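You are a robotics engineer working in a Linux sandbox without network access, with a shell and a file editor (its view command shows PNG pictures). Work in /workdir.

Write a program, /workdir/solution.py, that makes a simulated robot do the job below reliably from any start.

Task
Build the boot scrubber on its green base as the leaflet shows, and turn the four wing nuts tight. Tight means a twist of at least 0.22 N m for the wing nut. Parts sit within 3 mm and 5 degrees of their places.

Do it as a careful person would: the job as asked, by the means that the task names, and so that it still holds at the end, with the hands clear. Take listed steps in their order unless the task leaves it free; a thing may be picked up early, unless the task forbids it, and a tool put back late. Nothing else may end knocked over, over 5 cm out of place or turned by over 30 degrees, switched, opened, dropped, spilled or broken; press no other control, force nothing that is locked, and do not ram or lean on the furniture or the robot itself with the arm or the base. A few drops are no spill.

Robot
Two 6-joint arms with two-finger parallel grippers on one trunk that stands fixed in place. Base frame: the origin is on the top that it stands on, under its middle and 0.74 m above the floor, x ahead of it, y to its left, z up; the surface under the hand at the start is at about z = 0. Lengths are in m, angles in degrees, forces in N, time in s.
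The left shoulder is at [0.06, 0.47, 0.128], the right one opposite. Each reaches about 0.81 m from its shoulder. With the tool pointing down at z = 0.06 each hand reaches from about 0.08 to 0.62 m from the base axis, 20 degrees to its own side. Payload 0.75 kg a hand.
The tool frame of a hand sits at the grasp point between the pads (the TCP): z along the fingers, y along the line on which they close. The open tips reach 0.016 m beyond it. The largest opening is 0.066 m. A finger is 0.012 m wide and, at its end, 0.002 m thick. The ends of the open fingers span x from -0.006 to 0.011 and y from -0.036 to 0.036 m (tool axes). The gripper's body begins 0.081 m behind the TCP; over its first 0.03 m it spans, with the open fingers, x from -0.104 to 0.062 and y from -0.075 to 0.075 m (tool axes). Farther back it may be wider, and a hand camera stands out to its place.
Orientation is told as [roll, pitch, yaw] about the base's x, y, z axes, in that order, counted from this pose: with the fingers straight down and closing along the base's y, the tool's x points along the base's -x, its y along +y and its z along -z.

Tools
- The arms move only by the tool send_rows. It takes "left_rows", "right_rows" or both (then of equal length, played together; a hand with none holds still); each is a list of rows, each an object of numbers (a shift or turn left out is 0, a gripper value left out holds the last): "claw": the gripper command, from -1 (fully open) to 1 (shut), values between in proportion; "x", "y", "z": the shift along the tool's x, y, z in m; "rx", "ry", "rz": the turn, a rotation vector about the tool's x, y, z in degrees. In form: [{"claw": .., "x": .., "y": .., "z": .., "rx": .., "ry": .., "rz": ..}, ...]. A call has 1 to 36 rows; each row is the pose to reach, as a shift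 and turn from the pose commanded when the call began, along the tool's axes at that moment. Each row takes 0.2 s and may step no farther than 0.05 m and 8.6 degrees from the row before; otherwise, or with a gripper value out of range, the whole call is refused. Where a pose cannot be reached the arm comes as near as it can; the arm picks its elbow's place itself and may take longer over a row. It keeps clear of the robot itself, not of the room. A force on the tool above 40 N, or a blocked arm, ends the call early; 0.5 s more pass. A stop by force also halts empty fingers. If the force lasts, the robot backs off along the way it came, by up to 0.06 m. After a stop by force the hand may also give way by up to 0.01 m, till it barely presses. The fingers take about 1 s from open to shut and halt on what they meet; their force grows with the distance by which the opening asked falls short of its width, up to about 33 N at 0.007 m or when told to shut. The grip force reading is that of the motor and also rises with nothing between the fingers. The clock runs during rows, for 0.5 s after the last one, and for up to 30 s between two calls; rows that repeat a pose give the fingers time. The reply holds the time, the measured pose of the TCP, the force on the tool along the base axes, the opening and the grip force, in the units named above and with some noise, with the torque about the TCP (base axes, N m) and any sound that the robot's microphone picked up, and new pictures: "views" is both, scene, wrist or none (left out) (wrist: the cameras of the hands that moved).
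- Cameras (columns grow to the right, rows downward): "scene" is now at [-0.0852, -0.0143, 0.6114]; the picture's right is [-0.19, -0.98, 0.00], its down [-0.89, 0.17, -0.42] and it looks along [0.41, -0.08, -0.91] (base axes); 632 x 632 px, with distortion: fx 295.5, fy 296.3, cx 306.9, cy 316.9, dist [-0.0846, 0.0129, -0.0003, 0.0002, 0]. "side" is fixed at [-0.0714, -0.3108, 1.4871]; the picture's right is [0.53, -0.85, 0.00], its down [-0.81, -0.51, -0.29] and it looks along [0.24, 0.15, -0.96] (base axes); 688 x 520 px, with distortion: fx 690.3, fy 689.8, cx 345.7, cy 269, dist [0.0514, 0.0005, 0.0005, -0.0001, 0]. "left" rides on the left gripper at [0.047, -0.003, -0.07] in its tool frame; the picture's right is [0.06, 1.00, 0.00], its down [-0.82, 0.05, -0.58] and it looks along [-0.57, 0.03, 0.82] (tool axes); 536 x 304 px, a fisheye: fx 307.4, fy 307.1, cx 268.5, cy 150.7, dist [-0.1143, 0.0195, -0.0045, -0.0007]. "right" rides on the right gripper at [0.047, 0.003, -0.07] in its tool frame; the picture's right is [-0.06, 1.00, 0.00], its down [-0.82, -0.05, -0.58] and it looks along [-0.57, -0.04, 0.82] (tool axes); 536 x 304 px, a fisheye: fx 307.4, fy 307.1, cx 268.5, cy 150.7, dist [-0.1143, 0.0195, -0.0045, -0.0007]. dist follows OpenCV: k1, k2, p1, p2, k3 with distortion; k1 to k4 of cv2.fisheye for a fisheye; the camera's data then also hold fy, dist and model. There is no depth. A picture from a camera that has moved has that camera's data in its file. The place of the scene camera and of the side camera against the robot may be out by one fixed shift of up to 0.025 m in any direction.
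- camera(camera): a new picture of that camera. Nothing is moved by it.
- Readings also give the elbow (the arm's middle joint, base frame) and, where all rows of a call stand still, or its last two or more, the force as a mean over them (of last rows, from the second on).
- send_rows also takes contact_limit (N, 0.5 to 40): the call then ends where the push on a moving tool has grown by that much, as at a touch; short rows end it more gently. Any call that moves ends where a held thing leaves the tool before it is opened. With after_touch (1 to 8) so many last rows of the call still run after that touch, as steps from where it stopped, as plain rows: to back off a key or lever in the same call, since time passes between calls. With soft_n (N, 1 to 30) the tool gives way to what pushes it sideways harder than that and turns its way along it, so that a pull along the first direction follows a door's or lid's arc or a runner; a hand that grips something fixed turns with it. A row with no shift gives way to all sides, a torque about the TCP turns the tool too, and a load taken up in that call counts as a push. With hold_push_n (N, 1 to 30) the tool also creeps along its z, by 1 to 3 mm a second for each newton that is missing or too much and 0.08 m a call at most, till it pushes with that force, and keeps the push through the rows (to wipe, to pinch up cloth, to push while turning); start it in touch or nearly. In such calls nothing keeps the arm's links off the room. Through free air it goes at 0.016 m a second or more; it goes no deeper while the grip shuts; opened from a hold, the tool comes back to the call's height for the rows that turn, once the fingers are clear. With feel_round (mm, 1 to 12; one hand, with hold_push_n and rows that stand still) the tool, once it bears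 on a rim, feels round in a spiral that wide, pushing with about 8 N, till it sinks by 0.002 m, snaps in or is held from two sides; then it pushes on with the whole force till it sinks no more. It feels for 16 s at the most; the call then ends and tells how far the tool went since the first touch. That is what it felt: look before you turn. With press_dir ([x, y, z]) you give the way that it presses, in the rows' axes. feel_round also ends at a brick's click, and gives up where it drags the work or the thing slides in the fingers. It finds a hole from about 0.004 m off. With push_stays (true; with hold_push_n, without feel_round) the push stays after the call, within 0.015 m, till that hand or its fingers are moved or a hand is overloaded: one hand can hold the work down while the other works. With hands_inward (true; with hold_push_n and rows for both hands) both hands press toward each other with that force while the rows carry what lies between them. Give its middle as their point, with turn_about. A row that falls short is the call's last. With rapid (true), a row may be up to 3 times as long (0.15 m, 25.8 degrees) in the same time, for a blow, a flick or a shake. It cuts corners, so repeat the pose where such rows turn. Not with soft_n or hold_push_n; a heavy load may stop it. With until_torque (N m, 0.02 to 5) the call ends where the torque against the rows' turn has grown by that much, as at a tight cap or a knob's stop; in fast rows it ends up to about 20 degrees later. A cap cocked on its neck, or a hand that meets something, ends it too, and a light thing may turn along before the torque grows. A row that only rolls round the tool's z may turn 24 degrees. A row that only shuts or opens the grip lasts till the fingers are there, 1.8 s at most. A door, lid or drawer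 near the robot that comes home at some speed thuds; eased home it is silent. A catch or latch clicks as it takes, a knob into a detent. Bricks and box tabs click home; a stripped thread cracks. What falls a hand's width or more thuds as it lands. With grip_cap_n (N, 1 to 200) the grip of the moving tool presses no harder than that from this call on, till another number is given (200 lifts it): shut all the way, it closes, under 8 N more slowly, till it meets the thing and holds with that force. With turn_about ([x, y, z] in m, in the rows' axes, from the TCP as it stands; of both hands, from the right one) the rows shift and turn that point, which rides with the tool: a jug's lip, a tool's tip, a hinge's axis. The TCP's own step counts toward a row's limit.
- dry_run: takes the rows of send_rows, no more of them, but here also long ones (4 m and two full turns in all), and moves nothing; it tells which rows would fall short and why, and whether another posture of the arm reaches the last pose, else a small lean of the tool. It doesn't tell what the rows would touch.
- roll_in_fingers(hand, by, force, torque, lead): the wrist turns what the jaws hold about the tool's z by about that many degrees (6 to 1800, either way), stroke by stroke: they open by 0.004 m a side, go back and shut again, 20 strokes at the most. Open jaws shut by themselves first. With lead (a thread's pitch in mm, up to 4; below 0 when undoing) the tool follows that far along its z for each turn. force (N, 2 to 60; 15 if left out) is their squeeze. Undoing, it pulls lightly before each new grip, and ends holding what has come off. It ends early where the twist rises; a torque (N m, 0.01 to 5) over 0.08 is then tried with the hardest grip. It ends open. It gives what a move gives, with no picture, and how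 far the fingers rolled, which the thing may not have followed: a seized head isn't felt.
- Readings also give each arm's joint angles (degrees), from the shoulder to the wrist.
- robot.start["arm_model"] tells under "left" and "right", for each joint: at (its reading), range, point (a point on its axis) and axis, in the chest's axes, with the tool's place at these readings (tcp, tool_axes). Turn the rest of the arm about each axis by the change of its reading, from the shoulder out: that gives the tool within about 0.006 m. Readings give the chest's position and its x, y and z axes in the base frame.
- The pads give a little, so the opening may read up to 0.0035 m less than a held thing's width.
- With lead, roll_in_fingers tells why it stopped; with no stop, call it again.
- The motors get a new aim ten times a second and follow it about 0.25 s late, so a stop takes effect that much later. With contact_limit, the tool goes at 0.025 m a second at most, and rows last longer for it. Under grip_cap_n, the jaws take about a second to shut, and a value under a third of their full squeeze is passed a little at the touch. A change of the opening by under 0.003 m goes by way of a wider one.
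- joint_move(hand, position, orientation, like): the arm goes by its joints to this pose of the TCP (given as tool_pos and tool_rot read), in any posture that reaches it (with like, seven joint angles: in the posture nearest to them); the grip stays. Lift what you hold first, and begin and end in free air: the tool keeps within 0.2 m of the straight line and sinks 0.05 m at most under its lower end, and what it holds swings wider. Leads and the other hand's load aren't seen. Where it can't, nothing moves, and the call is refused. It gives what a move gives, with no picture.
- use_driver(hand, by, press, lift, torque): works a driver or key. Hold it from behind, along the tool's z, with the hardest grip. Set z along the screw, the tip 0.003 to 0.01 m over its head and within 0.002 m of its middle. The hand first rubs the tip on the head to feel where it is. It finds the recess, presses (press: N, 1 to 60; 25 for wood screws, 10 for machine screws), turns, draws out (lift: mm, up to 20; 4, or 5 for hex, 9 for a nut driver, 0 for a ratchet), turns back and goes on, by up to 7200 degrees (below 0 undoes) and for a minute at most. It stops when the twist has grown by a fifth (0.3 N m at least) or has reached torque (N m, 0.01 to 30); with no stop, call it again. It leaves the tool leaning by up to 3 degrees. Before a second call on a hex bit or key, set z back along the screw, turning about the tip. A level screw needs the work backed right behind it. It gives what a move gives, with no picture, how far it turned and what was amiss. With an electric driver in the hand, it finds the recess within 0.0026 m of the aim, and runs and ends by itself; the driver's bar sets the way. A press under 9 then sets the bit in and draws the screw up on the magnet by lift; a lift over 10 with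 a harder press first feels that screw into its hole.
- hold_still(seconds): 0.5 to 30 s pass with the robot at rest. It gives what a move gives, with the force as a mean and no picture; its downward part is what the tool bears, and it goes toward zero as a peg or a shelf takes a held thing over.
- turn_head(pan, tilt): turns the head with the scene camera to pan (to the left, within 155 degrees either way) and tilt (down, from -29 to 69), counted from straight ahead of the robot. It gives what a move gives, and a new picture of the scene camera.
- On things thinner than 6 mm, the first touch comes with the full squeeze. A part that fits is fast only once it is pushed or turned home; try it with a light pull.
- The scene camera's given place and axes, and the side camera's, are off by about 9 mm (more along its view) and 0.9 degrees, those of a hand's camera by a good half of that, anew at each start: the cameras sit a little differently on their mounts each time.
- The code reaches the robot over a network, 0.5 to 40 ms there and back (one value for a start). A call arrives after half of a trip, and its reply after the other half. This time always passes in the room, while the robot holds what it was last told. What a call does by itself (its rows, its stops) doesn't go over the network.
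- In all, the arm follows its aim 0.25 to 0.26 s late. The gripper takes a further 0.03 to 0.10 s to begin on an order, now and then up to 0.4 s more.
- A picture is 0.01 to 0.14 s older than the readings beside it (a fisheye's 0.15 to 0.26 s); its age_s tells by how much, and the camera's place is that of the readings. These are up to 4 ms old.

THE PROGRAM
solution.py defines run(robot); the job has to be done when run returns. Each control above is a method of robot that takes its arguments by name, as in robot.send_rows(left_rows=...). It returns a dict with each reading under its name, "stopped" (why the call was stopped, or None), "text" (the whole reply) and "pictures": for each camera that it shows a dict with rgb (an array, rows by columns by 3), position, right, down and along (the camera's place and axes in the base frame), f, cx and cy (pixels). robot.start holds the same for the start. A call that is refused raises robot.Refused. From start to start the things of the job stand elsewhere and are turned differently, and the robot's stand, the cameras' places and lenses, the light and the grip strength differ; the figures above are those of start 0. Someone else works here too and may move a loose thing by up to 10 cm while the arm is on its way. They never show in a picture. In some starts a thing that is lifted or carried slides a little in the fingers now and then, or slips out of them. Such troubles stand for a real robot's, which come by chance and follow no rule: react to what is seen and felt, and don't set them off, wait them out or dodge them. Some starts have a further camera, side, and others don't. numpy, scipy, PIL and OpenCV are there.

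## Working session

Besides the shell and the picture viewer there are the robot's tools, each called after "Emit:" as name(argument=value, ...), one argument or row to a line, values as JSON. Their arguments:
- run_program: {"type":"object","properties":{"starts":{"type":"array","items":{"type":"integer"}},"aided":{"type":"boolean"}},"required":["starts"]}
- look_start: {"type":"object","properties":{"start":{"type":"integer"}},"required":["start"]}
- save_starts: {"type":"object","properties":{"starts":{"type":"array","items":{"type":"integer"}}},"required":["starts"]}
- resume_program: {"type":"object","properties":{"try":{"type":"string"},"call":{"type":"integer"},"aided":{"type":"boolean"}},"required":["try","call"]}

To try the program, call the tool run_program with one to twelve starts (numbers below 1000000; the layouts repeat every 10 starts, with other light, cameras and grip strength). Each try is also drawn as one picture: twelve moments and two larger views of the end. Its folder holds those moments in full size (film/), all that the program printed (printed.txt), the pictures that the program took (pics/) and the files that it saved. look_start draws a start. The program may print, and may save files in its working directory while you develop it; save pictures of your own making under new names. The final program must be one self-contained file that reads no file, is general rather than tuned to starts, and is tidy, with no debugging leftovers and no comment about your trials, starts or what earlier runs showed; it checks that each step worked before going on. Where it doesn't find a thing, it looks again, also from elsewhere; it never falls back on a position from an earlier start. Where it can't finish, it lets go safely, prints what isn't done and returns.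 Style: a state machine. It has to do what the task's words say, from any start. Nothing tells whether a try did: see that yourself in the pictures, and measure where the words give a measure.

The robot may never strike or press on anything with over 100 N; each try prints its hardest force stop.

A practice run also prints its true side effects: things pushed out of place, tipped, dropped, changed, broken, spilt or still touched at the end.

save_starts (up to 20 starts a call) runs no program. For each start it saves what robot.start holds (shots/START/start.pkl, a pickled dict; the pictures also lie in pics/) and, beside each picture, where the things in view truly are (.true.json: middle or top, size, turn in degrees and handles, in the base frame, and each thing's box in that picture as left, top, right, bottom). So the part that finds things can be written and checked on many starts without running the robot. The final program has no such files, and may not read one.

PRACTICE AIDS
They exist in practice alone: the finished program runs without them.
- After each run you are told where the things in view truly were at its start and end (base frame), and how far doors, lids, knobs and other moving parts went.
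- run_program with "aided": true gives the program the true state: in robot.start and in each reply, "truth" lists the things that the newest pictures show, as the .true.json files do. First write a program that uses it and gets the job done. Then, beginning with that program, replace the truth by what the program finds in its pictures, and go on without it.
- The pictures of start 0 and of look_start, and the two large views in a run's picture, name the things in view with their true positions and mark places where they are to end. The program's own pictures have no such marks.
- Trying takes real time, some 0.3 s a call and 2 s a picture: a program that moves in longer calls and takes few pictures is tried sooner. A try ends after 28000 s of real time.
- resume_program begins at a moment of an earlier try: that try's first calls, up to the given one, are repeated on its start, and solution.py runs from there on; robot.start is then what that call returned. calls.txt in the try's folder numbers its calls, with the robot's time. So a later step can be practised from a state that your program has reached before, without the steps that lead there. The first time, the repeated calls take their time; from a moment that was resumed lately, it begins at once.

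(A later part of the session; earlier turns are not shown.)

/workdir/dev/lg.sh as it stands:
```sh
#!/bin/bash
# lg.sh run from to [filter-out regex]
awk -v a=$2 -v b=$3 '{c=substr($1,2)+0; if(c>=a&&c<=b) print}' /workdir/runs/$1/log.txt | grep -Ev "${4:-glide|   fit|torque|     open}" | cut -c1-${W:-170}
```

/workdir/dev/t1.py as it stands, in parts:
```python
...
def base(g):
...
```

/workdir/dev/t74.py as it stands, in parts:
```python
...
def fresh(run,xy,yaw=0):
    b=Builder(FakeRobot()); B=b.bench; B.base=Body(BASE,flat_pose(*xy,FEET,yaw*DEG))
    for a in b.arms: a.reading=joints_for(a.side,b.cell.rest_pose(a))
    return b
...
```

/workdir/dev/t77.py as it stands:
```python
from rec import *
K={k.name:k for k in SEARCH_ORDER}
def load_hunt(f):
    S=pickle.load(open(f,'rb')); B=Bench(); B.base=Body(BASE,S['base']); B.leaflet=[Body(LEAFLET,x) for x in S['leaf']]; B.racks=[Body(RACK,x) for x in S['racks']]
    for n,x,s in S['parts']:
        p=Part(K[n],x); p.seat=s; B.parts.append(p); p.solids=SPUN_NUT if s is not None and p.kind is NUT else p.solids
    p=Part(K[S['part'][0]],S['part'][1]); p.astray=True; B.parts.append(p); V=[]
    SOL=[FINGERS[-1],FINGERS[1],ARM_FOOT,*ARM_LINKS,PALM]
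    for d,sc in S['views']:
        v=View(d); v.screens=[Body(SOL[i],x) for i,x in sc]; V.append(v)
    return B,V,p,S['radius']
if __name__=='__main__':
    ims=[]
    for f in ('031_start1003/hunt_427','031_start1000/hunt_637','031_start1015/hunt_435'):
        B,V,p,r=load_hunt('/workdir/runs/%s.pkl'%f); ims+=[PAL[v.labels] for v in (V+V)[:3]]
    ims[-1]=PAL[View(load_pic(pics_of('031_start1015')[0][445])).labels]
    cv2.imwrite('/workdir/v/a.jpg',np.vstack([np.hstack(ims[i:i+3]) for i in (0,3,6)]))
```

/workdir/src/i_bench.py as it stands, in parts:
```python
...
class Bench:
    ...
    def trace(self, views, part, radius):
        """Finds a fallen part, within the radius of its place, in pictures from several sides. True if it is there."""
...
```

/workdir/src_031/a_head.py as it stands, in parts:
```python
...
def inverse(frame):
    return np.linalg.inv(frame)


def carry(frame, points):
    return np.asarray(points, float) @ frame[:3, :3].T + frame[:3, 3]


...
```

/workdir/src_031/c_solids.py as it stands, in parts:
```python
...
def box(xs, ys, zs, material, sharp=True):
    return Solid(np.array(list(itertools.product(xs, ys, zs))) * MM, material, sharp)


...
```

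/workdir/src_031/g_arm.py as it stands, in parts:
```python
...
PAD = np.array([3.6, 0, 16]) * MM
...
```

```bash
cd /workdir; cat src/h_kinds.py src/j_cell.py
```

```text
# ---------------------------------------------------------------- the kinds of part and their places

class Grip:
    """A way to hold a part: the middle of the fingertips goes to `point` (mm, in the part's frame).

    With a `roll` the fingers take a fallen part by its top and bottom, or from below. It is then put down
    with a `lean` (about x, then y), as nearly upright as the hand allows, and tips over by itself.
    `spin` turns the whole grip about the part's own axis."""

    def __init__(self, point, width, slack, yaw, tilt, cost=0.0, roll=0, lean=(0, 0), spin=0):
        rolled = turn(X * roll * DEG)
        tip = np.array(point) * MM + rolled @ Z * 5 * MM * abs(np.sin(tilt * DEG))
        self.tool = pose(tip, rolled @ turn(Z * yaw * DEG) @ turn(Y * tilt * DEG) @ DOWN) @ pose(-PAD)
        self.tool = flat_pose(0, 0, 0, spin * DEG) @ self.tool
        self.width, self.opening = width * MM, (width + 2 * slack) * MM
        self.tilt, self.cost = abs(tilt) * DEG, cost + abs(tilt) / 10
        self.lean = pose(rotation=turn(Y * lean[1] * DEG) @ turn(X * lean[0] * DEG))

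    def set_over_table(self, solids):
        """Raises the leaning pose till both part and hand clear the table. A drop adds to the cost."""
        tool = self.lean @ self.tool
        part, *hand = (body.corners()[:, 2].min() for body in
                       (Body(solids, self.lean), Body(PALM, tool), *finger_bodies(tool, self.opening)))
        drop = max(0, part - min(hand) + MM)
        self.lean, self.cost = raised(self.lean, drop - part), self.cost + drop / (2 * MM)


def grips(points, width, slack, yaws=(0, 180), roll=0, cost=0):
    return [Grip(point, width, slack, yaw, tilt, cost + 1.5 * rank ** 0.5, roll, (56 * np.sign(roll) - roll, 0))
            for rank, point in enumerate(points) for yaw in yaws
            for tilt in (0, 8, -8, 16, -16, 26, -26, 36, -36, 45, -45)]


def hooks(xs, near, far, z):
    """Shut fingers that reach over a bare end of a part, from either side, to draw it nearer."""
    return [Grip((x, y, z), 0, 0, yaw, -tilt)
            for x in xs for y, yaw in ((far + 10, 90), (near - 10, -90)) for tilt in (36, 44, 52)]


class Posture:
    """A way in which a part lies, given over a flat pose at which its pattern is to be seen."""

    def __init__(self, pattern, least_score, turned=(0, 0, 0), shift=(0, 0, 0), level=0, yaws=(0,), wobble=0.3):
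        """`yaws` are turns that the pattern cannot tell apart; the part may rock about x by `wobble`."""
        self.pattern, self.least_score, self.level = pattern, least_score, level * MM
        self.rest = pose(np.array(shift) * MM, Rotation.from_euler("zyx", turned[::-1], degrees=True).as_matrix())
        self.yaws, self.wobble, self.fallen = np.array(yaws) * DEG, wobble * DEG, any(turned)


class Kind:
    def __init__(self, name, solids, mass, holes, turns, seats, postures, holds, rescues=(), draws=()):
        """`turns` are the yaws that a seat allows; seats are (x, y, z, yaw) on the base.

        `holds` grip the upright part, `rescues` the fallen one, and `draws` hook one that is out of reach."""
        self.name, self.solids, self.mass, self.postures = name, solids, mass, postures
        self.holes = np.outer(holes, X) * MM
        self.peg = (PIN_TOP if seats[0][2] < PIN_TOP else STUD_TOP) * MM
        self.turns = [flat_pose(0, 0, 0, yaw * DEG) for yaw in turns]
        corners = np.concatenate([solid.corners for solid in solids if solid.material not in (HOLE, RIDGE)])
        flip = pose(Z * corners[:, 2].max(), turn(Y * np.pi))
        self.likenesses = [frame for spin in self.turns for frame in (spin, flip @ spin)
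                           if norm(carry(frame, corners)[:, None] - corners).min(1).max() < MM]
        self.seats = [flat_pose(x * MM, y * MM, z * MM, yaw * DEG) for x, y, z, yaw in seats]
        self.grips, self.rescues, self.draws = sorted(holds, key=lambda grip: grip.cost), rescues, draws
        for grip in rescues:
            grip.set_over_table(solids)


def sole_kind(name, colour, y):
    return Kind(name + " sole brush", sole_brush(colour), 0.07, (-68, 68), (0, 180), [(0, a * y, 6, 0) for a in SIGNS],
                [Posture(sole_pattern(colour), 0.4),
                 Posture(fallen_sole_pattern(colour), 0.4, (-90, 0, 0), (0, 0, 14), wobble=4)],
                grips([(0, 0, 4)] + [(x, 0, 7) for x in (0, 36, -36, 64, -64)], 28, 7),
                grips([(x * a, 3, 8) for x in (60, 74) for a in SIGNS], 16, 7, roll=90)
                + grips([(x, 3, 22.5) for x in (0, 30, -30)], 45, 6, roll=90, cost=6)
                + grips([(x, 0, 12) for x in (0, 36, -36, 64, -64)], 28, 7, roll=180), hooks((-68, 68), -14, 14, 6))


ROUND = range(0, 360, 30)
BLACK_SOLE, RED_SOLE = sole_kind("black", BLACK, 69), sole_kind("red", RED, 23)
BAR = Kind("scraper bar", SCRAPER_BAR, 0.2, (-112, 112), (0,), [(68 * a, 0, 22, -90 * a) for a in SIGNS],
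           [Posture(BAR_PATTERN, 0.35, yaws=(0, 180)),
            Posture(FALLEN_BAR_PATTERN, 0.35, (-90, 0, 0), (0, -13, 13), yaws=(0, 180)),
            Posture(UPTURNED_BAR_PATTERN, 0.35, (129.4, 0, 0), (0, 12.4, 12.6), yaws=(0, 180))],
           grips([(x, 11.5, 14) for x in (0, 40, -40, 72, -72)], 3, 9),
           grips([(x, 2, 2) for x in (0, 40, -40)], 4, 6, roll=90)
           + grips([(x, 0, 10) for x in (0, 40, -40)], 26, 7, roll=180, cost=3)
           + [grip for grip in grips([(108 * a, -1, 2) for a in SIGNS], 4, 6, roll=-90, cost=8) if grip.tilt < 20 * DEG],
           hooks((-110, 110), -9, 9, -1))
SPACER = Kind("spacer tube", SPACER_TUBE, 0.02, (0,), ROUND, [(x, y, 26, 0) for x, y in STUDS],
              [Posture(SPACER_PATTERN, 0.3),
               Posture(FALLEN_SPACER_PATTERN, 0.3, (0, 90, 0), (-17.5, 0, 10.9), yaws=range(0, 180, 30))],
              grips([(0, 0, 16)], 21.8, 8, ROUND),
              [Grip((3, 0, z), 21.8, 8, 90 - 90 * a, -a * tilt, 0, flip, (flip, max(tilt - 58, 0)))
               for z, flip in ((17, 0), (18, 180)) for a in SIGNS for tilt in (45, 58, 68, 76)]
              + [Grip((0, 4, 17.5), 35, 6, yaw, tilt, 14, 90, (0, 90), -90) for yaw in (0, 180) for tilt in range(-30, 31, 15)])
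SIDE = Kind("side brush", SIDE_BRUSH, 0.16, (-68, 68), (0,), [(0, 112 * a, 61, 90 + 90 * a) for a in SIGNS],
            [Posture(SIDE_PATTERN, 0.45), Posture(FALLEN_SIDE_PATTERN, 0.45, (90, 0, 0), (0, 20, 17))],
            grips([(64 * a, 0, z) for z in (18, 30) for a in SIGNS], 34, 7),
            grips([(66 * a, -5, 20) for a in SIGNS], 40, 7, roll=-90)
            + grips([(x, 5, 20) for x in (0, 40, -40)], 40, 7, roll=90), hooks((-70, 70), -17, 17, 30))
STRIP = Kind("cover strip", COVER_STRIP, 0.04, (-68, 68), (0, 180), [(0, 112 * a, 101, 0) for a in SIGNS],
             [Posture(STRIP_PATTERN, 0.55, level=level) for level in (0, RACK_TOP)],
             grips([(x, 0, 1.5) for x in (0, 24, -24, 56, -56)], 28, 6),
             grips([(x, 2, 4) for x in (0, 40, -40)], 8, 7, roll=90), hooks((-68, 68), -14, 14, 0))
NUT = Kind("wing nut", WING_NUT, 0.02, (0,), ROUND, [(x, y, 109, 0) for x, y in STUDS],
           [Posture(NUT_PATTERN, 0.45, yaws=range(0, 180, 30)),
            *(Posture(NUT_PATTERN, 0.35, (-90, 0, roll), (0, -7, 8.4), yaws=ROUND, wobble=3) for roll in (-22, 22)),
            Posture(NUT_PATTERN, 0.35, (180, 0, 0), (0, 0, 19), yaws=range(0, 180, 30))],
           grips([(0, 0, 3)], 17.5, 7)
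           + [grip for grip in grips([(0, 0, 3)], 17.5, 9, (30, -30, 150, 210), cost=3) if grip.tilt],
           grips([(0, 3, 6)], 12, 4, roll=90) + [Grip((0, 0, 11), 17.5, 7, yaw, tilt, 0, 180, (180, -2 * tilt * a))
                                                 for yaw, a in ((0, 1), (180, -1)) for tilt in (-42, 42)])
STEPS = ((RED_SOLE, BLACK_SOLE), (BAR,), (SPACER,), (SIDE,), (STRIP,), (NUT,))
SEARCH_ORDER = (SIDE, RED_SOLE, BLACK_SOLE, STRIP, BAR, SPACER, NUT)


class Part(Body):
    """A part that is `astray` has fallen, and may lie in any way on or against other things."""

    def __init__(self, kind, frame):
        super().__init__(kind.solids, frame)
        self.kind, self.seat, self.astray = kind, None, False

    @property
    def upright(self):
        return self.frame[2, 2] > 0.9

    @property
    def grips(self):
        if self.astray:
            return [*self.kind.grips, *self.kind.rescues]
        return self.kind.grips if self.upright else self.kind.rescues

    def come_to_rest(self, frame):
        """Takes on a measured pose; of those that look alike, the one nearest to a known posture."""
        ups = np.array([posture.rest[2, :3] for posture in self.kind.postures])
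        self.frame = max((frame @ likeness for likeness in self.kind.likenesses), key=lambda each: (ups @ each[2, :3]).max())

    def is_among(self, parts, radius):
        return any(part.kind is self.kind and norm(part.frame[:2, 3] - self.frame[:2, 3]) < radius for part in parts)


# ---------------------------------------------------------------- both arms and the head at the bench

SIDE_PANS, SURVEY_TILT = (-38, 38), 55
SLIP = 10 * DEG
PATCHES = np.array(list(itertools.product((0.16, 0.36, 0.56), np.arange(-0.6, 0.61, 0.2), [0.0])))
REGION = [lathe(0, 0, [(115, 0), (115, 20)], WOOD, 8)]


def pointing(position, heading, tilt=0.0):
    """A tool pose whose camera looks toward the heading, with the fingers leaning that way by the tilt."""
    return pose(position, turn(Z * heading) @ turn(-Y * tilt) @ DOWN)


def backed_off(tool, distance=0.055):
    return tool @ pose(-Z * distance)


def rocked(tool, angle):
    """The pose turned about the line between the fingertips, as a held part may turn."""
    return tool @ pose(PAD, turn(Y * angle)) @ pose(-PAD)


def whitener(covariance, shift, tilt):
    """Weights for a measured pose, with the least doubt that its covariance does not show."""
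    return np.linalg.inv(np.linalg.cholesky(covariance + np.diag(np.repeat([shift, tilt], 3) ** 2)))


class Cell:
    def __init__(self, robot):
        self.robot, self.bench = robot, Bench()
        self.arms = [Arm(robot, side) for side in SHOULDERS]
        self.held, self.patches = {}, []

    def other(self, arm):
        return self.arms[arm is self.arms[0]]

    def moving_bodies(self, arm, joints, opening=None):
        bodies = arm.bodies(joints, opening)[3:]
        if arm in self.held:
            part, in_hand = self.held[arm]
            tool = tool_pose(arm.side, joints)
            bodies += [Body(part.solids, rocked(tool, slip) @ in_hand) for slip in (-SLIP, SLIP)]
        return bodies

    def obstacles(self, arm, without=None):
        """What the arm has to keep clear of. The table lies no higher than the part that is to be taken."""
        level = 0 if without is None else min(without.corners()[:, 2].min(), 0)
        without = self.held[arm][0] if arm in self.held else without
        return self.bench.bodies(without) + ROOM + [Body(TABLE_TOP, pose(Z * level))] + arm.bodies()[:1]

    def lift_off(self, arm):
        """Lifts the held part off the table, and away from an arm's foot if it lies close to one."""
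        part, in_hand = self.held[arm]
        lifted = arm.leaned(raised(backed_off(arm.tool, 0.05), 0.015))
        away = np.concatenate([part.corners() - shoulder for shoulder in SHOULDERS.values()]) * (1, 1, 0)
        away = away[norm(away).argmin()]
        slanting = pose(unit(away) * 0.035) @ lifted
        if norm(away) < 0.135 and arm.reaches(slanting):
            crowd = Crowd(self.bench.bodies(part))
            if all(crowd.clearance([Body(part.solids, tool @ in_hand), *finger_bodies(tool, arm.opening)]) > 2 * MM
                   for tool in between(arm.tool, slanting, (0.2, 0.4, 0.6, 0.8))):
                lifted = slanting
        return arm.glide(lifted, 0.06)

    def route(self, arm, goal, opening=None):
        """Waypoints to the goal's joints that keep clear of everything, or None."""
        fixed, other = Crowd(self.obstacles(arm)), Crowd(self.other(arm).bodies())

        def room(joints):
            bodies = self.moving_bodies(arm, joints, opening)
            return min(fixed.clearance(bodies, 0.012), other.clearance(bodies, 0.03) - 0.018)

        def clear(start, end):
            fractions = np.linspace(0, 1, int(abs(end - start)[:3].max() / (3 * DEG)
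                                              + abs(end - start)[3:].max() / (20 * DEG)) + 3)[1:]
            return all(room(start + (end - start) * fraction) >= least for fraction in fractions)

        def lifted(joints, height, reach):
            tool = tool_pose(arm.side, joints)
            outward = (tool[:3, 3] - SHOULDERS[arm.side]) * (1, 1, 0)
            spot = SHOULDERS[arm.side] * (1, 1, 0) + unit(outward) * min(norm(outward), reach)
            joints = joints_for(arm.side, pose(spot + Z * max(height, tool[2, 3]), tool[:3, :3]))
            return np.clip(joints - arm.offsets, LOWEST, HIGHEST) + arm.offsets

        def ways_up(end):
            """Clear ways up from an end; if need be, the whole arm is first raised and turned aside."""
            for first in [[]] + [[end + np.array([waist, -12, 0, 0, 0, 0]) * DEG] for waist in (0, 8, -8)]:
                for height, reach in ((0.22, 0.5), (0.27, 0.4), (0.27, 0.28)):
                    way = first + [lifted([end, *first][-1], height, reach)]
                    if not np.isnan(way).any() and all(map(clear, [end] + way, way)):
                        yield way

        for wanted in (0.011, 0.005) if not np.isnan(goal).any() else ():
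            least = min(wanted, room(arm.joints) - MM, max(room(goal) - MM, 2 * MM))
            if room(goal) < least:
                break
            if clear(arm.joints, goal):
                return [goal]
            for up, down in itertools.product(*(itertools.islice(ways_up(end), 3) for end in (arm.joints, goal))):
                if clear(up[-1], down[-1]):
                    return up + down[::-1] + [goal]
        return None

    def travel(self, arm, tool, opening=None):
        goal = joints_for(arm.side, tool)
        if not arm.reaches(tool, 0):
            raise Setback("a pose is out of reach")
        route = self.route(arm, goal, opening)
        if route is None and not self.is_parked(self.other(arm)):
            self.park(self.other(arm))
            route = self.route(arm, goal, opening)
        if route is None:
            raise Setback("no clear way for the %s arm" % arm.side)
        if arm.swing(route, opening=opening):
            raise Setback("the %s arm was stopped on its way" % arm.side)

    def rest_pose(self, arm, variant=0):
        outward = np.sign(SHOULDERS[arm.side][1])
        heading, reach = ((95, 0.25), (15, 0.22))[variant]
        spot = SHOULDERS[arm.side] * (1, 1, 0) + turn(Z * outward * heading * DEG) @ X * reach
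        return pointing(spot + Z * (0.2, 0.27)[variant], outward * heading * DEG)

    def is_parked(self, arm, variant=0):
        return norm(arm.tool[:3, 3] - self.rest_pose(arm, variant)[:3, 3]) < 0.04

    def park(self, arm, variant=0):
        if not self.is_parked(arm, variant):
            route = self.route(arm, joints_for(arm.side, self.rest_pose(arm, variant)))
            if route is None or arm.swing(route):
                raise Setback("the %s arm cannot get out of the way" % arm.side)

    def head_view(self, pan, tilt=SURVEY_TILT):
        view = View(self.robot.turn_head(pan=pan, tilt=tilt)["pictures"]["scene"])
        view.screens = [body for arm in self.arms for body in arm.bodies()]
        return view

    def lose(self, arm):
        """Notes that the held part is left where it is: it may have fallen there, and lie in any way."""
        part, in_hand = self.held.pop(arm)
        part.frame, part.astray, arm.load = flattened(arm.tool @ in_hand), True, 0.0
        self.bench.upset.add(part.kind)

    def withdraw(self, arm):
        """Loosens the fingers unless they carry a part, and raises the hand out of whatever it is near."""
        if arm in self.held and (arm.opening < EMPTY or not arm.shut):
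            self.lose(arm)
        if arm not in self.held and arm.opening < WIDE_OPEN - 0.012:
            arm.set_opening(arm.opening + 0.008)
        for _ in range(9):
            if Crowd(self.obstacles(arm)).clearance(self.moving_bodies(arm, arm.joints)) > 0.015:
                break
            ways = (raised(arm.tool, 0.02), backed_off(arm.tool, 0.02), arm.leaned(raised(arm.tool, 0.02)))
            way = next(filter(arm.reaches, ways), None)
            if way is None:
                break
            before = arm.tool
            arm.glide(way, 0.03, free=False, contact_limit=22)
            if arm in self.held and norm(gap(arm.tool, before)[:3]) < 0.01:
                self.lose(arm)
                arm.set_opening(arm.opening + 0.008)

    def follow_base(self, variant, least=0.0):
        """Parks the arms and finds the base anew with the head. Returns the picture."""
        for arm in self.arms:
            self.park(arm, variant)
        view = self.head_view(0)
        if not any(self.bench.track_base(view, reach, least) for reach in (0.06, 0.15)):
            raise Setback("the base is lost")
        return view

    def survey(self, variant=0):
        """Looks over the whole table with the head."""
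        views = [self.follow_base(variant, 4 * MM)] + [self.head_view(pan) for pan in SIDE_PANS]
        for view in views:
            self.bench.place_head(view)
        if not self.bench.leaflet:
            self.bench.find_leaflet(views)
        self.bench.take_stock(views)

    def arms_near(self, point):
        return sorted(self.arms, key=lambda arm: norm(SHOULDERS[arm.side] - point))

    def views_around(self, spot):
        """Up to four pictures of a place, from different sides."""
        region, views, tried = Body(REGION, pose(spot * (1, 1, 0))), [], []
        for arm in np.repeat(self.arms_near(spot), 2):
            self.park(self.other(arm))
            if self.go_and_see(arm, region, [region], (0.3, 0.36, 0.44), (48, 62, 76), tried=tried, apart=0.6):
                views.append(arm.look())
                views[-1].screens += self.other(arm).bodies() + arm.bodies()[:1]
                tried.append(arm.tool)
        return views

    def comb_table(self, kinds):
        """Goes on looking over the table, patch by patch, with the hands' cameras till a part of the kinds shows."""
        self.patches = self.patches or sorted(PATCHES, key=lambda patch: -norm(patch - self.bench.base.frame[:3, 3]))
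        while self.patches and not any(map(self.bench.loose, kinds)):
            patch = self.patches.pop()
            arm = self.arms_near(patch)[0]
            crowd = Crowd(self.obstacles(arm))
            tools = [tool for tool in self.viewpoints(arm, patch, (0.3, 0.36), (75, 60, 45), range(-90, 91, 30), 25 * DEG)
                     if crowd.clearance(self.moving_bodies(arm, joints_for(arm.side, tool), WIDE_OPEN), 0.04) >= 0.04]
            if tools:
                try:
                    self.travel(arm, tools[len(tools) // 6], WIDE_OPEN)
                except Setback:
                    continue
                view = arm.look()
                view.screens += self.other(arm).bodies() + arm.bodies()[:1]
                self.bench.take_stock([view], whole_table=False)

    def viewpoints(self, arm, target, distances, elevations, headings, sight=27 * DEG):
        """Reachable tool poses whose camera sees the target; headings count from the arm's own."""
        outward = target - SHOULDERS[arm.side]
        for distance, elevation, heading in itertools.product(distances, elevations, headings):
            tool = pointing((0, 0, 0), np.arctan2(outward[1], outward[0]) + heading * DEG,
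                            (90 - elevation) * DEG - sight)
            tool[:3, 3] = target - carry(tool, arm.mount[:3, 3] + distance * (turn(-Y * sight) @ Z))
            if arm.reaches(tool, 7 * DEG):
                yield tool

    def go_and_see(self, arm, body, scene, distances, elevations, keep_off=(), then=None, also=np.zeros((0, 3)),
                   tried=(), apart=0.35):
        """Takes the hand's camera to where it sees as much of the body's outline as it can."""
        corners = np.r_[body.corners(), also]
        target = (corners.min(0) + corners.max(0)) / 2
        tools = [tool for sight in (18, 31)
                 for tool in self.viewpoints(arm, target, distances, elevations, range(-120, 121, 24), sight * DEG)]
        promises = []
        for tool in tools + [arm.tool]:
            view = arm.imagine(tool)
            pixels = view.project(corners)
            fresh = all(norm(unit(view.eye - target) - unit(carry(old, arm.mount[:3, 3]) - target)) > apart
                        for old in tried)
            if fresh and view.shows(pixels, 14).all():
                delay = arm.effort(tool) + (0 if then is None else arm.effort(tool, joints_for(arm.side, then)))
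                promises.append((np.sqrt(norm(np.ptp(pixels, axis=0))) * np.exp(-delay / 30), tool))
        fixed, moving = Crowd(self.obstacles(arm)), Crowd(keep_off)
        merits = []
        for promise, tool in sorted(promises, key=lambda pair: -pair[0]):
            bodies = self.moving_bodies(arm, joints_for(arm.side, tool), WIDE_OPEN)
            if min(moving.clearance(bodies, 0.035) - 0.015, fixed.clearance(bodies, 0.02)) > 0.019:
                edges = Edges(arm.imagine(tool), body, scene, 8)
                merits.append((promise * (edges.weight.sum() / edges.whole) ** 2, tool))
                if len(merits) >= 16:
                    break
        for _, tool in sorted(merits, key=lambda pair: -pair[0])[:3]:
            if arm.effort(tool) < 0.01 and arm.opening > WIDE_OPEN - 3 * MM:
                return True
            route = self.route(arm, joints_for(arm.side, tool), WIDE_OPEN)
            if route is not None:
                return not arm.swing(route, opening=WIDE_OPEN)
        return False

    def sight_fingers(self, arm):
        """Finds where the hand's camera sits by looking at its own fingertips. True if they were seen."""
        sightings = []
        for opening in (0.008, 0.036, WIDE_OPEN):
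            arm.send([arm.aim] * 3, opening)
            view = arm.look()
            view.frame, view.screens = arm.given_mount, []
            tips = finger_bodies(pose(), arm.opening, FINGER_TIPS)
            sightings += [(view, tip, tips) for tip in tips]
        nudge = best_nudge(sightings, view.frame, (0.012, 0.012, 0.018, 0, 0, 0), (0.7 * MM, 0.7 * MM, 2 * MM, 1, 1, 1))
        belief = Belief([view for view, _, _ in sightings[::2]], np.array([4, 4, 8]) * MM, 0.45 * DEG)
        belief.apply(gap(inverse(nudge @ view.frame) @ view.frame, pose()))
        if share(fit(sightings, [belief], (7, 5, 4, 3, 2, 2))) < 0.35:
            return False
        arm.mount = view.frame
        arm.finger_sighting = view.frame, whitener(belief.covariance, 0.15 * MM, 0.05 * DEG)
        return True

    def sight_base(self, arm):
        """Measures the hand's camera against the base, for the adjustment. True if the fit is beyond doubt."""
        base, view = self.bench.base, arm.look()
        starts = [view.frame]
        yaws = yaw_of(base.frame) + np.arange(-16, 17, 1) * DEG
        score, frame = Ground([view], base.frame[:3, 3], 0.35).best(BASE_PATTERN, FEET, yaws=yaws)
        if score > 0.3:
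            starts.insert(len(arm.base_sightings) >= 2, base.frame @ inverse(frame) @ view.frame)
        steps = [np.zeros(6), *np.r_[np.eye(6), -np.eye(6)] * np.repeat([0.02, 4 * DEG], 3)]
        best = (0.0, None)
        for step, start in itertools.product(steps, starts):
            view.frame = nudged(base.frame, step) @ inverse(base.frame) @ start
            view.screens = finger_bodies(view.frame @ inverse(arm.mount), arm.opening)
            belief = Belief([view] + view.screens, 0.03, 5 * DEG)
            support = share(fit([(view, base, self.bench.bodies())], [belief], (14, 10, 6, 4, 3, 2)))
            if support > best[0]:
                weights = whitener(belief.covariance, 0.3 * MM, 0.05 * DEG)
                best = support, (arm.reading, inverse(base.frame) @ view.frame, weights)
            if support > 0.8:
                break
        if best[0] > 0.7:
            arm.base_sightings.append(best[1])
        return best[0] > 0.7

    def adjust(self):
        """Finds the joints' offsets, the cameras' mounts and the base's place that suit all sightings."""
        base = self.bench.base
        guess = np.r_[base.frame[:2, 3], FEET, yaw_of(base.frame)]

        def misfit(values):
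            terms = [(values[:4] - guess) / (0.03, 0.03, 0.7 * MM, 3 * DEG)]
            for arm, (offsets, shift) in zip(self.arms, values[4:].reshape(2, 2, 6)):
                mount, weights = arm.finger_sighting
                terms += [offsets / (np.repeat([1.5, 4.5], 3) * DEG), weights @ shift]
                for reading, seen, weights in arm.base_sightings:
                    camera = tool_pose(arm.side, reading + offsets) @ mount @ nudged(pose(), shift)
                    terms.append(weights @ gap(inverse(flat_pose(*values[:4]) @ seen) @ camera, pose()))
            return np.concatenate(terms)

        start = np.r_[guess, np.concatenate([np.r_[arm.calibration, np.zeros(6)] for arm in self.arms])]
        best = least_squares(misfit, start, x_scale=MM, max_nfev=6)
        best = least_squares(misfit, best.x, x_scale=MM, max_nfev=6, loss="soft_l1", f_scale=2)
        moved = flat_pose(*best.x[:4]) @ inverse(base.frame)
        for body in self.bench.bodies():
            body.frame = moved @ body.frame
        for arm, (offsets, shift) in zip(self.arms, best.x[4:].reshape(2, 2, 6)):
            arm.calibration, arm.mount = offsets, arm.finger_sighting[0] @ nudged(pose(), shift)
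        return np.sqrt(np.mean(best.fun ** 2))

    def calibrate(self, arm, wanted=5):
        """Looks at the base from postures that differ as much as they can."""
        target, arm.base_sightings = self.bench.base.frame[:3, 3] + Z * 0.04, []
        crowd = Crowd(self.obstacles(arm))
        tools = [tool for tool in self.viewpoints(arm, target, (0.29, 0.35), (48, 62, 76), range(-120, 121, 20))
                 if crowd.clearance(self.moving_bodies(arm, joints_for(arm.side, tool)), 0.05) >= 0.05]
        postures = np.array([joints_for(arm.side, tool) for tool in tools]) * (2, 2, 2, 1, 1, 0.6)
        novelty = -norm(postures - postures.mean(0))
        for attempt in range(min(len(tools), 2 * wanted)):
            choice = novelty.argmax()
            distance = norm(postures - postures[choice])
            novelty = np.minimum(novelty, distance) if attempt else distance
            try:
                self.travel(arm, tools[choice])
            except Setback:
                continue
            if self.sight_base(arm):
                self.adjust()
            if len(arm.base_sightings) >= wanted:
                break
        self.park(arm)
        return len(arm.base_sightings) >= 3
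```

```bash
cd /workdir/dev; cat > t79.py <<'E'
from t77 import *
from t74 import fresh
if __name__=='__main__':
    for f in sorted(glob.glob('/workdir/runs/%s*/hunt_*.pkl'%sys.argv[2]))[int(sys.argv[1])::2]:
        B,V,p,r=load_hunt(f); box={}
        def tr(fr,ev,arg):
            if ev=='return' and fr.f_code.co_name=='trace': box.update(fr.f_locals)
        t=time.time(); sys.setprofile(tr); ok=len(V)>1 and B.trace(V,p,r); sys.setprofile(None); t1=time.time()
        res='FAIL'
        if ok:
            b=fresh('',(0,0)); b.bench=b.cell.bench=b.planner.bench=B; P=b.planner
            for nm in ('direct','relay','squeeze_in','shove'):
                m=getattr(P,nm)([p],b.arms)
                if m: res='%s %s tip %s w%.0f'%(nm,m.arm.side,(carry(m.grip.tool,PAD)*1e3).round(),m.grip.width*1e3)+(' pull %s'%(m.pull*1e3).round() if m.pull is not None else ''); break
            else: res='NO MOVE'
        c=carry(inverse(B.base.frame)@p.frame,p.solids[0].middle)
        print(re.findall(r'start(\d+)',f)[0],re.findall(r'hunt_(\d+)',f)[0],p.kind.name[:6],len(V),'%.2f'%box.get('merit',0),(c*1e3).round(),p.frame[2,:3].round(1),res,'t %.0f %.0f'%(t1-t,time.time()-t1),flush=True)
E
(timeout 570 python3 t79.py 0 031 > /tmp/a0.txt 2>&1 &  timeout 570 python3 t79.py 1 031 > /tmp/a1.txt 2>&1; wait); sort -n /tmp/a0.txt /tmp/a1.txt
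```

```text
1000 175 red so 3 1.34 [-0. 29. 23.] [-0.  -0.5  0.9] squeeze_in left tip [-64.   0.  11.] w28 t 7 2
1000 211 red so 4 1.23 [ 1. 32. 22.] [-0.  -0.3  1. ] squeeze_in right tip [64.  0.  8.] w28 t 9 2
1000 319 black  2 1.45 [  3. -56.  23.] [ 0.  -0.4  0.9] squeeze_in right tip [64.  0.  8.] w28 t 7 1
1000 350 black  3 1.27 [  3. -51.  22.] [-0.  -0.3  1. ] squeeze_in right tip [64.  0.  8.] w28 t 5 2
1000 637 spacer 2 0.95 [ -37. -122.   24.] [0. 0. 1.] direct right tip [ 0.  0. 16.] w22 t 4 0
1001 171 red so 3 1.34 [76. 16. 32.] [ 0.  -0.9 -0.4] relay left tip [-60.   3.   8.] w16 t 8 0
1001 302 scrape 3 0.61 [-20.   8.  50.] [0.  0.8 0.6] relay right tip [ 0. 12. 14.] w3 t 8 0
1001 621 side b 4 1.18 [  18. -179.   22.] [-0.1  0.   1. ] direct left tip [-64.   0.  18.] w34 t 11 0
1002 401 spacer 3 1.18 [151.  -6.   8.] [-1.   0.   0.1] relay right tip [ 3.  0. 22.] w22 t 7 0
1002 437 spacer 3 1.15 [149.  -7.   6.] [-1.   0.2  0.1] relay left tip [ 0.  0. 18.] w22 t 8 0
1002 824 wing n 3 -0.26 [  70. -115.    5.] [0. 0. 1.] FAIL t 10 0
1003 427 spacer 3 0.76 [-60.  46.  37.] [-1.   0.1  0. ] squeeze_in left tip [ 3.  0. 18.] w35 t 9 1
1003 502 spacer 2 0.94 [-42.  47.  35.] [-1.   0.  -0.2] squeeze_in left tip [ 4.  0. 18.] w35 t 7 1
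1004 158 red so 4 1.32 [ 1. 10. 23.] [-0.  -0.4  0.9] squeeze_in left tip [64.  0.  8.] w28 t 8 2
1004 280 scrape 2 1.35 [ 94. 319.  11.] [ 0. -1.  0.] relay left tip [0. 2. 2.] w4 t 8 0
1004 364 scrape 3 1.10 [171.  -6.  10.] [-0.   0.8 -0.6] squeeze_in left tip [108.   0.   2.] w4 t 9 1
1004 389 scrape 3 1.07 [171.  -6.   9.] [ 0.   0.8 -0.6] relay left tip [-108.   -0.    2.] w4 t 10 0
1004 409 scrape 3 1.08 [171.  -6.   9.] [ 0.   0.8 -0.6] relay left tip [-108.   -0.    2.] w4 t 8 0
1005 398 spacer 4 0.95 [-13. 101.  17.] [-1. -0. -0.] squeeze_in left tip [ 3.  0. 22.] w22 t 9 1
1005 682 cover  3 1.44 [  10. -216.    1.] [-0.  0.  1.] direct right tip [0. 0. 2.] w28 t 11 0
1006 106 red so 2 1.39 [ 68. 272.   5.] [0. 0. 1.] direct left tip [0. 0. 4.] w28 t 4 0
1006 329 spacer 4 1.14 [ -47. -152.    8.] [-1. -0.  0.] NO MOVE t 8 2
1006 623 side b 3 1.47 [  26. -276.   17.] [-0. -0.  1.] relay right tip [-64.   0.  18.] w34 t 8 0
1006 708 cover  2 1.42 [ -21. -442.   15.] [0. 0. 1.] direct right tip [0. 0. 3.] w28 t 4 0
1006 793 cover  2 1.03 [-16.  10.  52.] [-0.  -0.4  0.9] squeeze_in left tip [-56.   0.   2.] w28 t 6 2
1006 825 cover  4 1.32 [-124.   20.   38.] [-0.4  0.1  0.9] relay left tip [0. 0. 2.] w28 t 10 0
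1007 156 black  3 1.31 [ 4. 55. 24.] [-0.  -0.3  0.9] squeeze_in right tip [64.  0. 11.] w28 t 7 2
1007 317 scrape 3 0.22 [-0. -0.  2.] [-0. -0.  1.] FAIL t 9 0
1008 191 red so 3 1.53 [-3.  9. 21.] [ 0.  -1.  -0.1] relay right tip [60.  3.  8.] w16 t 7 0
1008 364 scrape 4 0.47 [-67.   1.  -0.] [0. 0. 1.] FAIL t 11 0
1008 402 scrape 4 0.98 [-130.   -1.    8.] [ 0.   0.8 -0.6] squeeze_in left tip [40. -0.  6.] w26 t 12 1
1008 458 scrape 4 1.00 [-128.    0.    8.] [-0.   0.8 -0.6] squeeze_in right tip [-40.  -0.   9.] w26 t 12 1
1009 155 red so 3 1.54 [  2. -12.  21.] [-0.  -1.  -0.1] relay right tip [60.  3.  8.] w16 t 6 0
1009 557 side b 3 1.37 [ -18. -184.   18.] [-0.  0.  1.] direct right tip [-64.   0.  18.] w34 t 8 0
1012 293 scrape 3 0.65 [-34.  99.  41.] [-0.3  0.   1. ] direct left tip [ 0. 12. 15.] w3 t 9 0
1012 323 scrape 3 0.69 [-34.  98.  38.] [-0.3  0.1  0.9] direct left tip [ 0. 12. 15.] w3 t 11 0
1012 347 scrape 3 0.68 [-56.  75.  67.] [ 0.3  0.8 -0.5] relay right tip [40. -0.  9.] w26 t 6 0
1012 371 scrape 3 0.79 [-47.  84.  68.] [ 0.3  0.8 -0.6] relay right tip [40.  0. 10.] w26 t 9 0
1012 404 scrape 3 1.10 [-30.  96.  32.] [-0.2 -1.   0.1] relay left tip [40.  2.  2.] w4 t 8 0
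1012 540 spacer 3 1.25 [  63. -221.    9.] [-1. -0.  0.] relay right tip [ 3. -0. 13.] w22 t 10 0
1012 750 side b 3 1.27 [ -31. -179.   18.] [0. 0. 1.] direct right tip [-64.   0.  18.] w34 t 10 0
1015 273 scrape 3 1.17 [213.  53.  -1.] [0. 0. 1.] direct left tip [ 0. 12. 15.] w3 t 7 0
1015 358 spacer 4 1.03 [  12. -152.   15.] [-0. -0.  1.] direct right tip [ 0.  0. 17.] w22 t 9 0
1015 381 spacer 3 1.03 [  12. -152.   15.] [-0.  0.  1.] squeeze_in right tip [ 0.  0. 17.] w22 t 5 1
1015 409 spacer 4 1.12 [  12. -152.   15.] [ 0. -0.  1.] direct right tip [ 0.  0. 16.] w22 t 11 0
1015 435 spacer 3 1.07 [  12. -152.   15.] [-0. -0.  1.] squeeze_in left tip [ 0.  0. 17.] w22 t 8 2
1015 828 cover  4 1.02 [   3. -154.    1.] [0. 0. 1.] squeeze_in right tip [56.  0.  4.] w28 t 8 2
1015 857 cover  3 1.29 [   2. -151.    1.] [-0. -0.  1.] squeeze_in right tip [56.  0.  4.] w28 t 5 2
1015 893 cover  4 1.34 [   2. -150.    1.] [0. 0. 1.] squeeze_in right tip [56.  0.  4.] w28 t 9 2
```

```bash
cd /workdir; W=170 dev/lg.sh 031_start1015 815 930 | head -70; W=170 dev/lg.sh 031_start1006 320 380 | head -30
```

```text
[815 1983 c141]   track_base True [315.97  53.7    2.81] 0.39
[817 1996 c141]   go_and_see r True
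[819 2002 c141]   go_and_see r True
[825 2022 c141]   go_and_see l True
[827 2026 c141]   go_and_see l True
[828 2026 c147]   TRACE cover strip True 4 [ 320. -101.   -1.] up [-0.   -0.05  1.  ]
[828 2026 c147] == choose
[831 2044 c148]   track_base True [315.97  53.7    2.81] 0.39
[833 2048 c149] stock cov(319,-100) cov(179,-244) win(399,-464) win(475,-140) win(475,128) win(575,44)
[833 2048 c151]   SQUEEZE (array([10.,  2., -3., 24., -0.,  0.]), 40, array([-56.,   0.,   4.]))
[833 2048 c151] == grasp right cover strip seat None tilt 36 at [ 320. -101.   -1.] 1 to [ 340. -200.]
[836 2066 c151]    agree 0.91 still_there
[836 2066 c151]   still_there True
[840 2073 c151] SETBACK grasp Setback('the fingers did not close on the cover strip') 
[840 2073 c151] == recover
[842 2076 c151] == choose
[842 2076 c151] == review
[846 2093 c153]   track_base True [316.01  53.64   2.81] 0.34
[848 2105 c153]   go_and_see r True
[850 2111 c153]   go_and_see r True
[856 2132 c153]   go_and_see l True
[857 2132 c153]   go_and_see l False
[857 2132 c159]   TRACE cover strip True 3 [319. -96.   1.] up [-0.   -0.3   0.95]
[857 2132 c159] == choose
[860 2149 c160]   track_base True [316.01  53.64   2.81] 0.34
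[862 2153 c161] stock cov(319,-96) cov(181,-252) win(475,-140) win(475,124) win(399,-464) win(575,44)
[862 2153 c164]   SQUEEZE (array([10.,  0., -3.,  8.,  0., -0.]), 40, array([56.,  0.,  4.]))
[862 2153 c164] == grasp right cover strip seat None tilt 36 at [319. -96.   1.] -179 to [ 340. -200.]
[865 2171 c164]    agree 0.91 still_there
[865 2171 c164]   still_there True
[872 2183 c164] SETBACK grasp Setback('the fingers did not close on the cover strip') 
[872 2183 c164] == recover
[875 2188 c164] == choose
[875 2188 c164] == review
[880 2206 c165]   track_base True [315.91  53.64   2.81] 0.34
[883 2221 c165]   go_and_see r True
[885 2226 c165]   go_and_see r True
[890 2246 c165]   go_and_see l True
[892 2251 c165]   go_and_see l True
[893 2251 c172]   TRACE cover strip True 4 [319. -96.  -2.] up [0.01 0.11 0.99]
[893 2251 c172] == choose
[897 2270 c173]   track_base True [315.91  53.64   2.81] 0.34
[899 2274 c173] stock cov(318,-96) cov(179,-252) win(475,128) win(475,-140) win(401,-468) win(575,44)
[899 2274 c175]   SQUEEZE None
[899 2274 c175] == inspect right cover strip seat 0 tilt 0 at [ 179. -252.    0.] 17 to [317. -58.]
[900 2283 c176]   go_and_see r True
[901 2283 c176]   pinpoint True [ 178.  -245.9   14.8] 16.6
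[901 2283 c176] == grasp right cover strip seat 0 tilt 0 at [ 178. -246.   15.] 17 to [317. -58.]
[903 2287 c176]    agree 0.95 still_there
[903 2287 c176]   still_there True
[908 2297 c176] == bring
[912 2312 c176]   go_and_see l True
[912 2312 c176] == align
[914 2312 c177]   held 0.98 True from target [ 2.7 -1.6 51.8  0.9  0.4 -0. ] in hand [-0.7  0.1  0.9 -0.7 -0.5  0.1]
[918 2316 c178]   held 0.96 True from target [ 0.4  0.2 33.1 -0.1  0.1 -0.2] in hand [-0.8  0.1  0.8 -0.6 -0.6  0.1]
[918 2316 c178] == insert
[926 2327 c179]   held 0.93 True from target [-0.6  0.7 14.8 -0.2 -1.4 -0.2] in hand [-0.9  0.1  0.9 -0.3  0.8  0.3]
[926 2327 c179]   on_pegs True
[926 2327 c179] == lower
[930 2331 c179]   held 0.86 True from target [-0.9 -0.4  0.1 -0.1  0.1 -0.2] in hand [-0.8  0.1  0.9 -0.2  0.8  0.4]
[321 725 c56]   go_and_see l True
[326 746 c56]   go_and_see r True
[328 751 c56]   go_and_see r True
[329 751 c61]   TRACE spacer tube True 4 [271. -21.  10.] up [-0.99  0.16 -0.  ]
[329 751 c61] == choose
[333 768 c62]   track_base True [316.62 149.98   2.84] 0.16
[335 772 c63] stock spa(270,-20) sid(334,-124) sid(294,-36) cov(313,-236) cov(307,-288) spa(425,-237) spa(455,-321) spa(517,-140) win(495,-248) win(379,-368) win(511,-42)
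[335 772 c64]   SQUEEZE None
[335 772 c64] == inspect right spacer tube seat 0 tilt 8 at [ 425. -238.    0.] 0 to [249.  38.]
[336 782 c65]   go_and_see r True
[337 782 c65]   pinpoint True [ 423.1 -236.1   -0.2] -0.3
[337 782 c65] == grasp right spacer tube seat 0 tilt 8 at [ 423. -236.   -0.] 0 to [249.  38.]
[339 784 c65]    agree 0.71 still_there
[339 784 c65]   still_there True
[344 794 c65] == bring
[348 810 c65]   go_and_see l True
[348 810 c65] == align
[350 810 c67]   held 0.59 True from target [  0.4   1.3 115.3   2.3  -1.5   0.3] in hand [ 1.3  0.5 -2.5 -1.1  2.   0. ]
[354 813 c67]   held 0.77 True from target [ -0.5   0.3 106.2   0.2  -0.2   0.2] in hand [ 1.3  0.6 -2.5 -1.1  2.1  0. ]
[354 813 c67] == insert
[359 819 c68]   held 0.74 True from target [ 1.  -0.2 93.   0.4  0.   0. ] in hand [ 1.3  0.6 -2.6 -1.2  2.2  0. ]
[359 819 c68]   on_pegs False
[360 828 c68]   FEEL (np.float64(0.0900000411634824), 0.003)
[363 829 c68]   held 0.78 True from target [ 0.8 -0.  87.7 -0.1  0.1  0.1] in hand [ 1.3  0.6 -2.7 -1.1  2.1  0. ]
[363 829 c68]   on_pegs True
[363 829 c68] == lower
[367 838 c69]   held 0.69 True from target [-0.2 -1.   1.7  0.1 -0.1  0.2] in hand [ 1.2  0.6 -2.5 -1.3  2.2  0. ]
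[368 840 c69] == verify
[371 845 c69] == count_in
[371 845 c69] == choose
```

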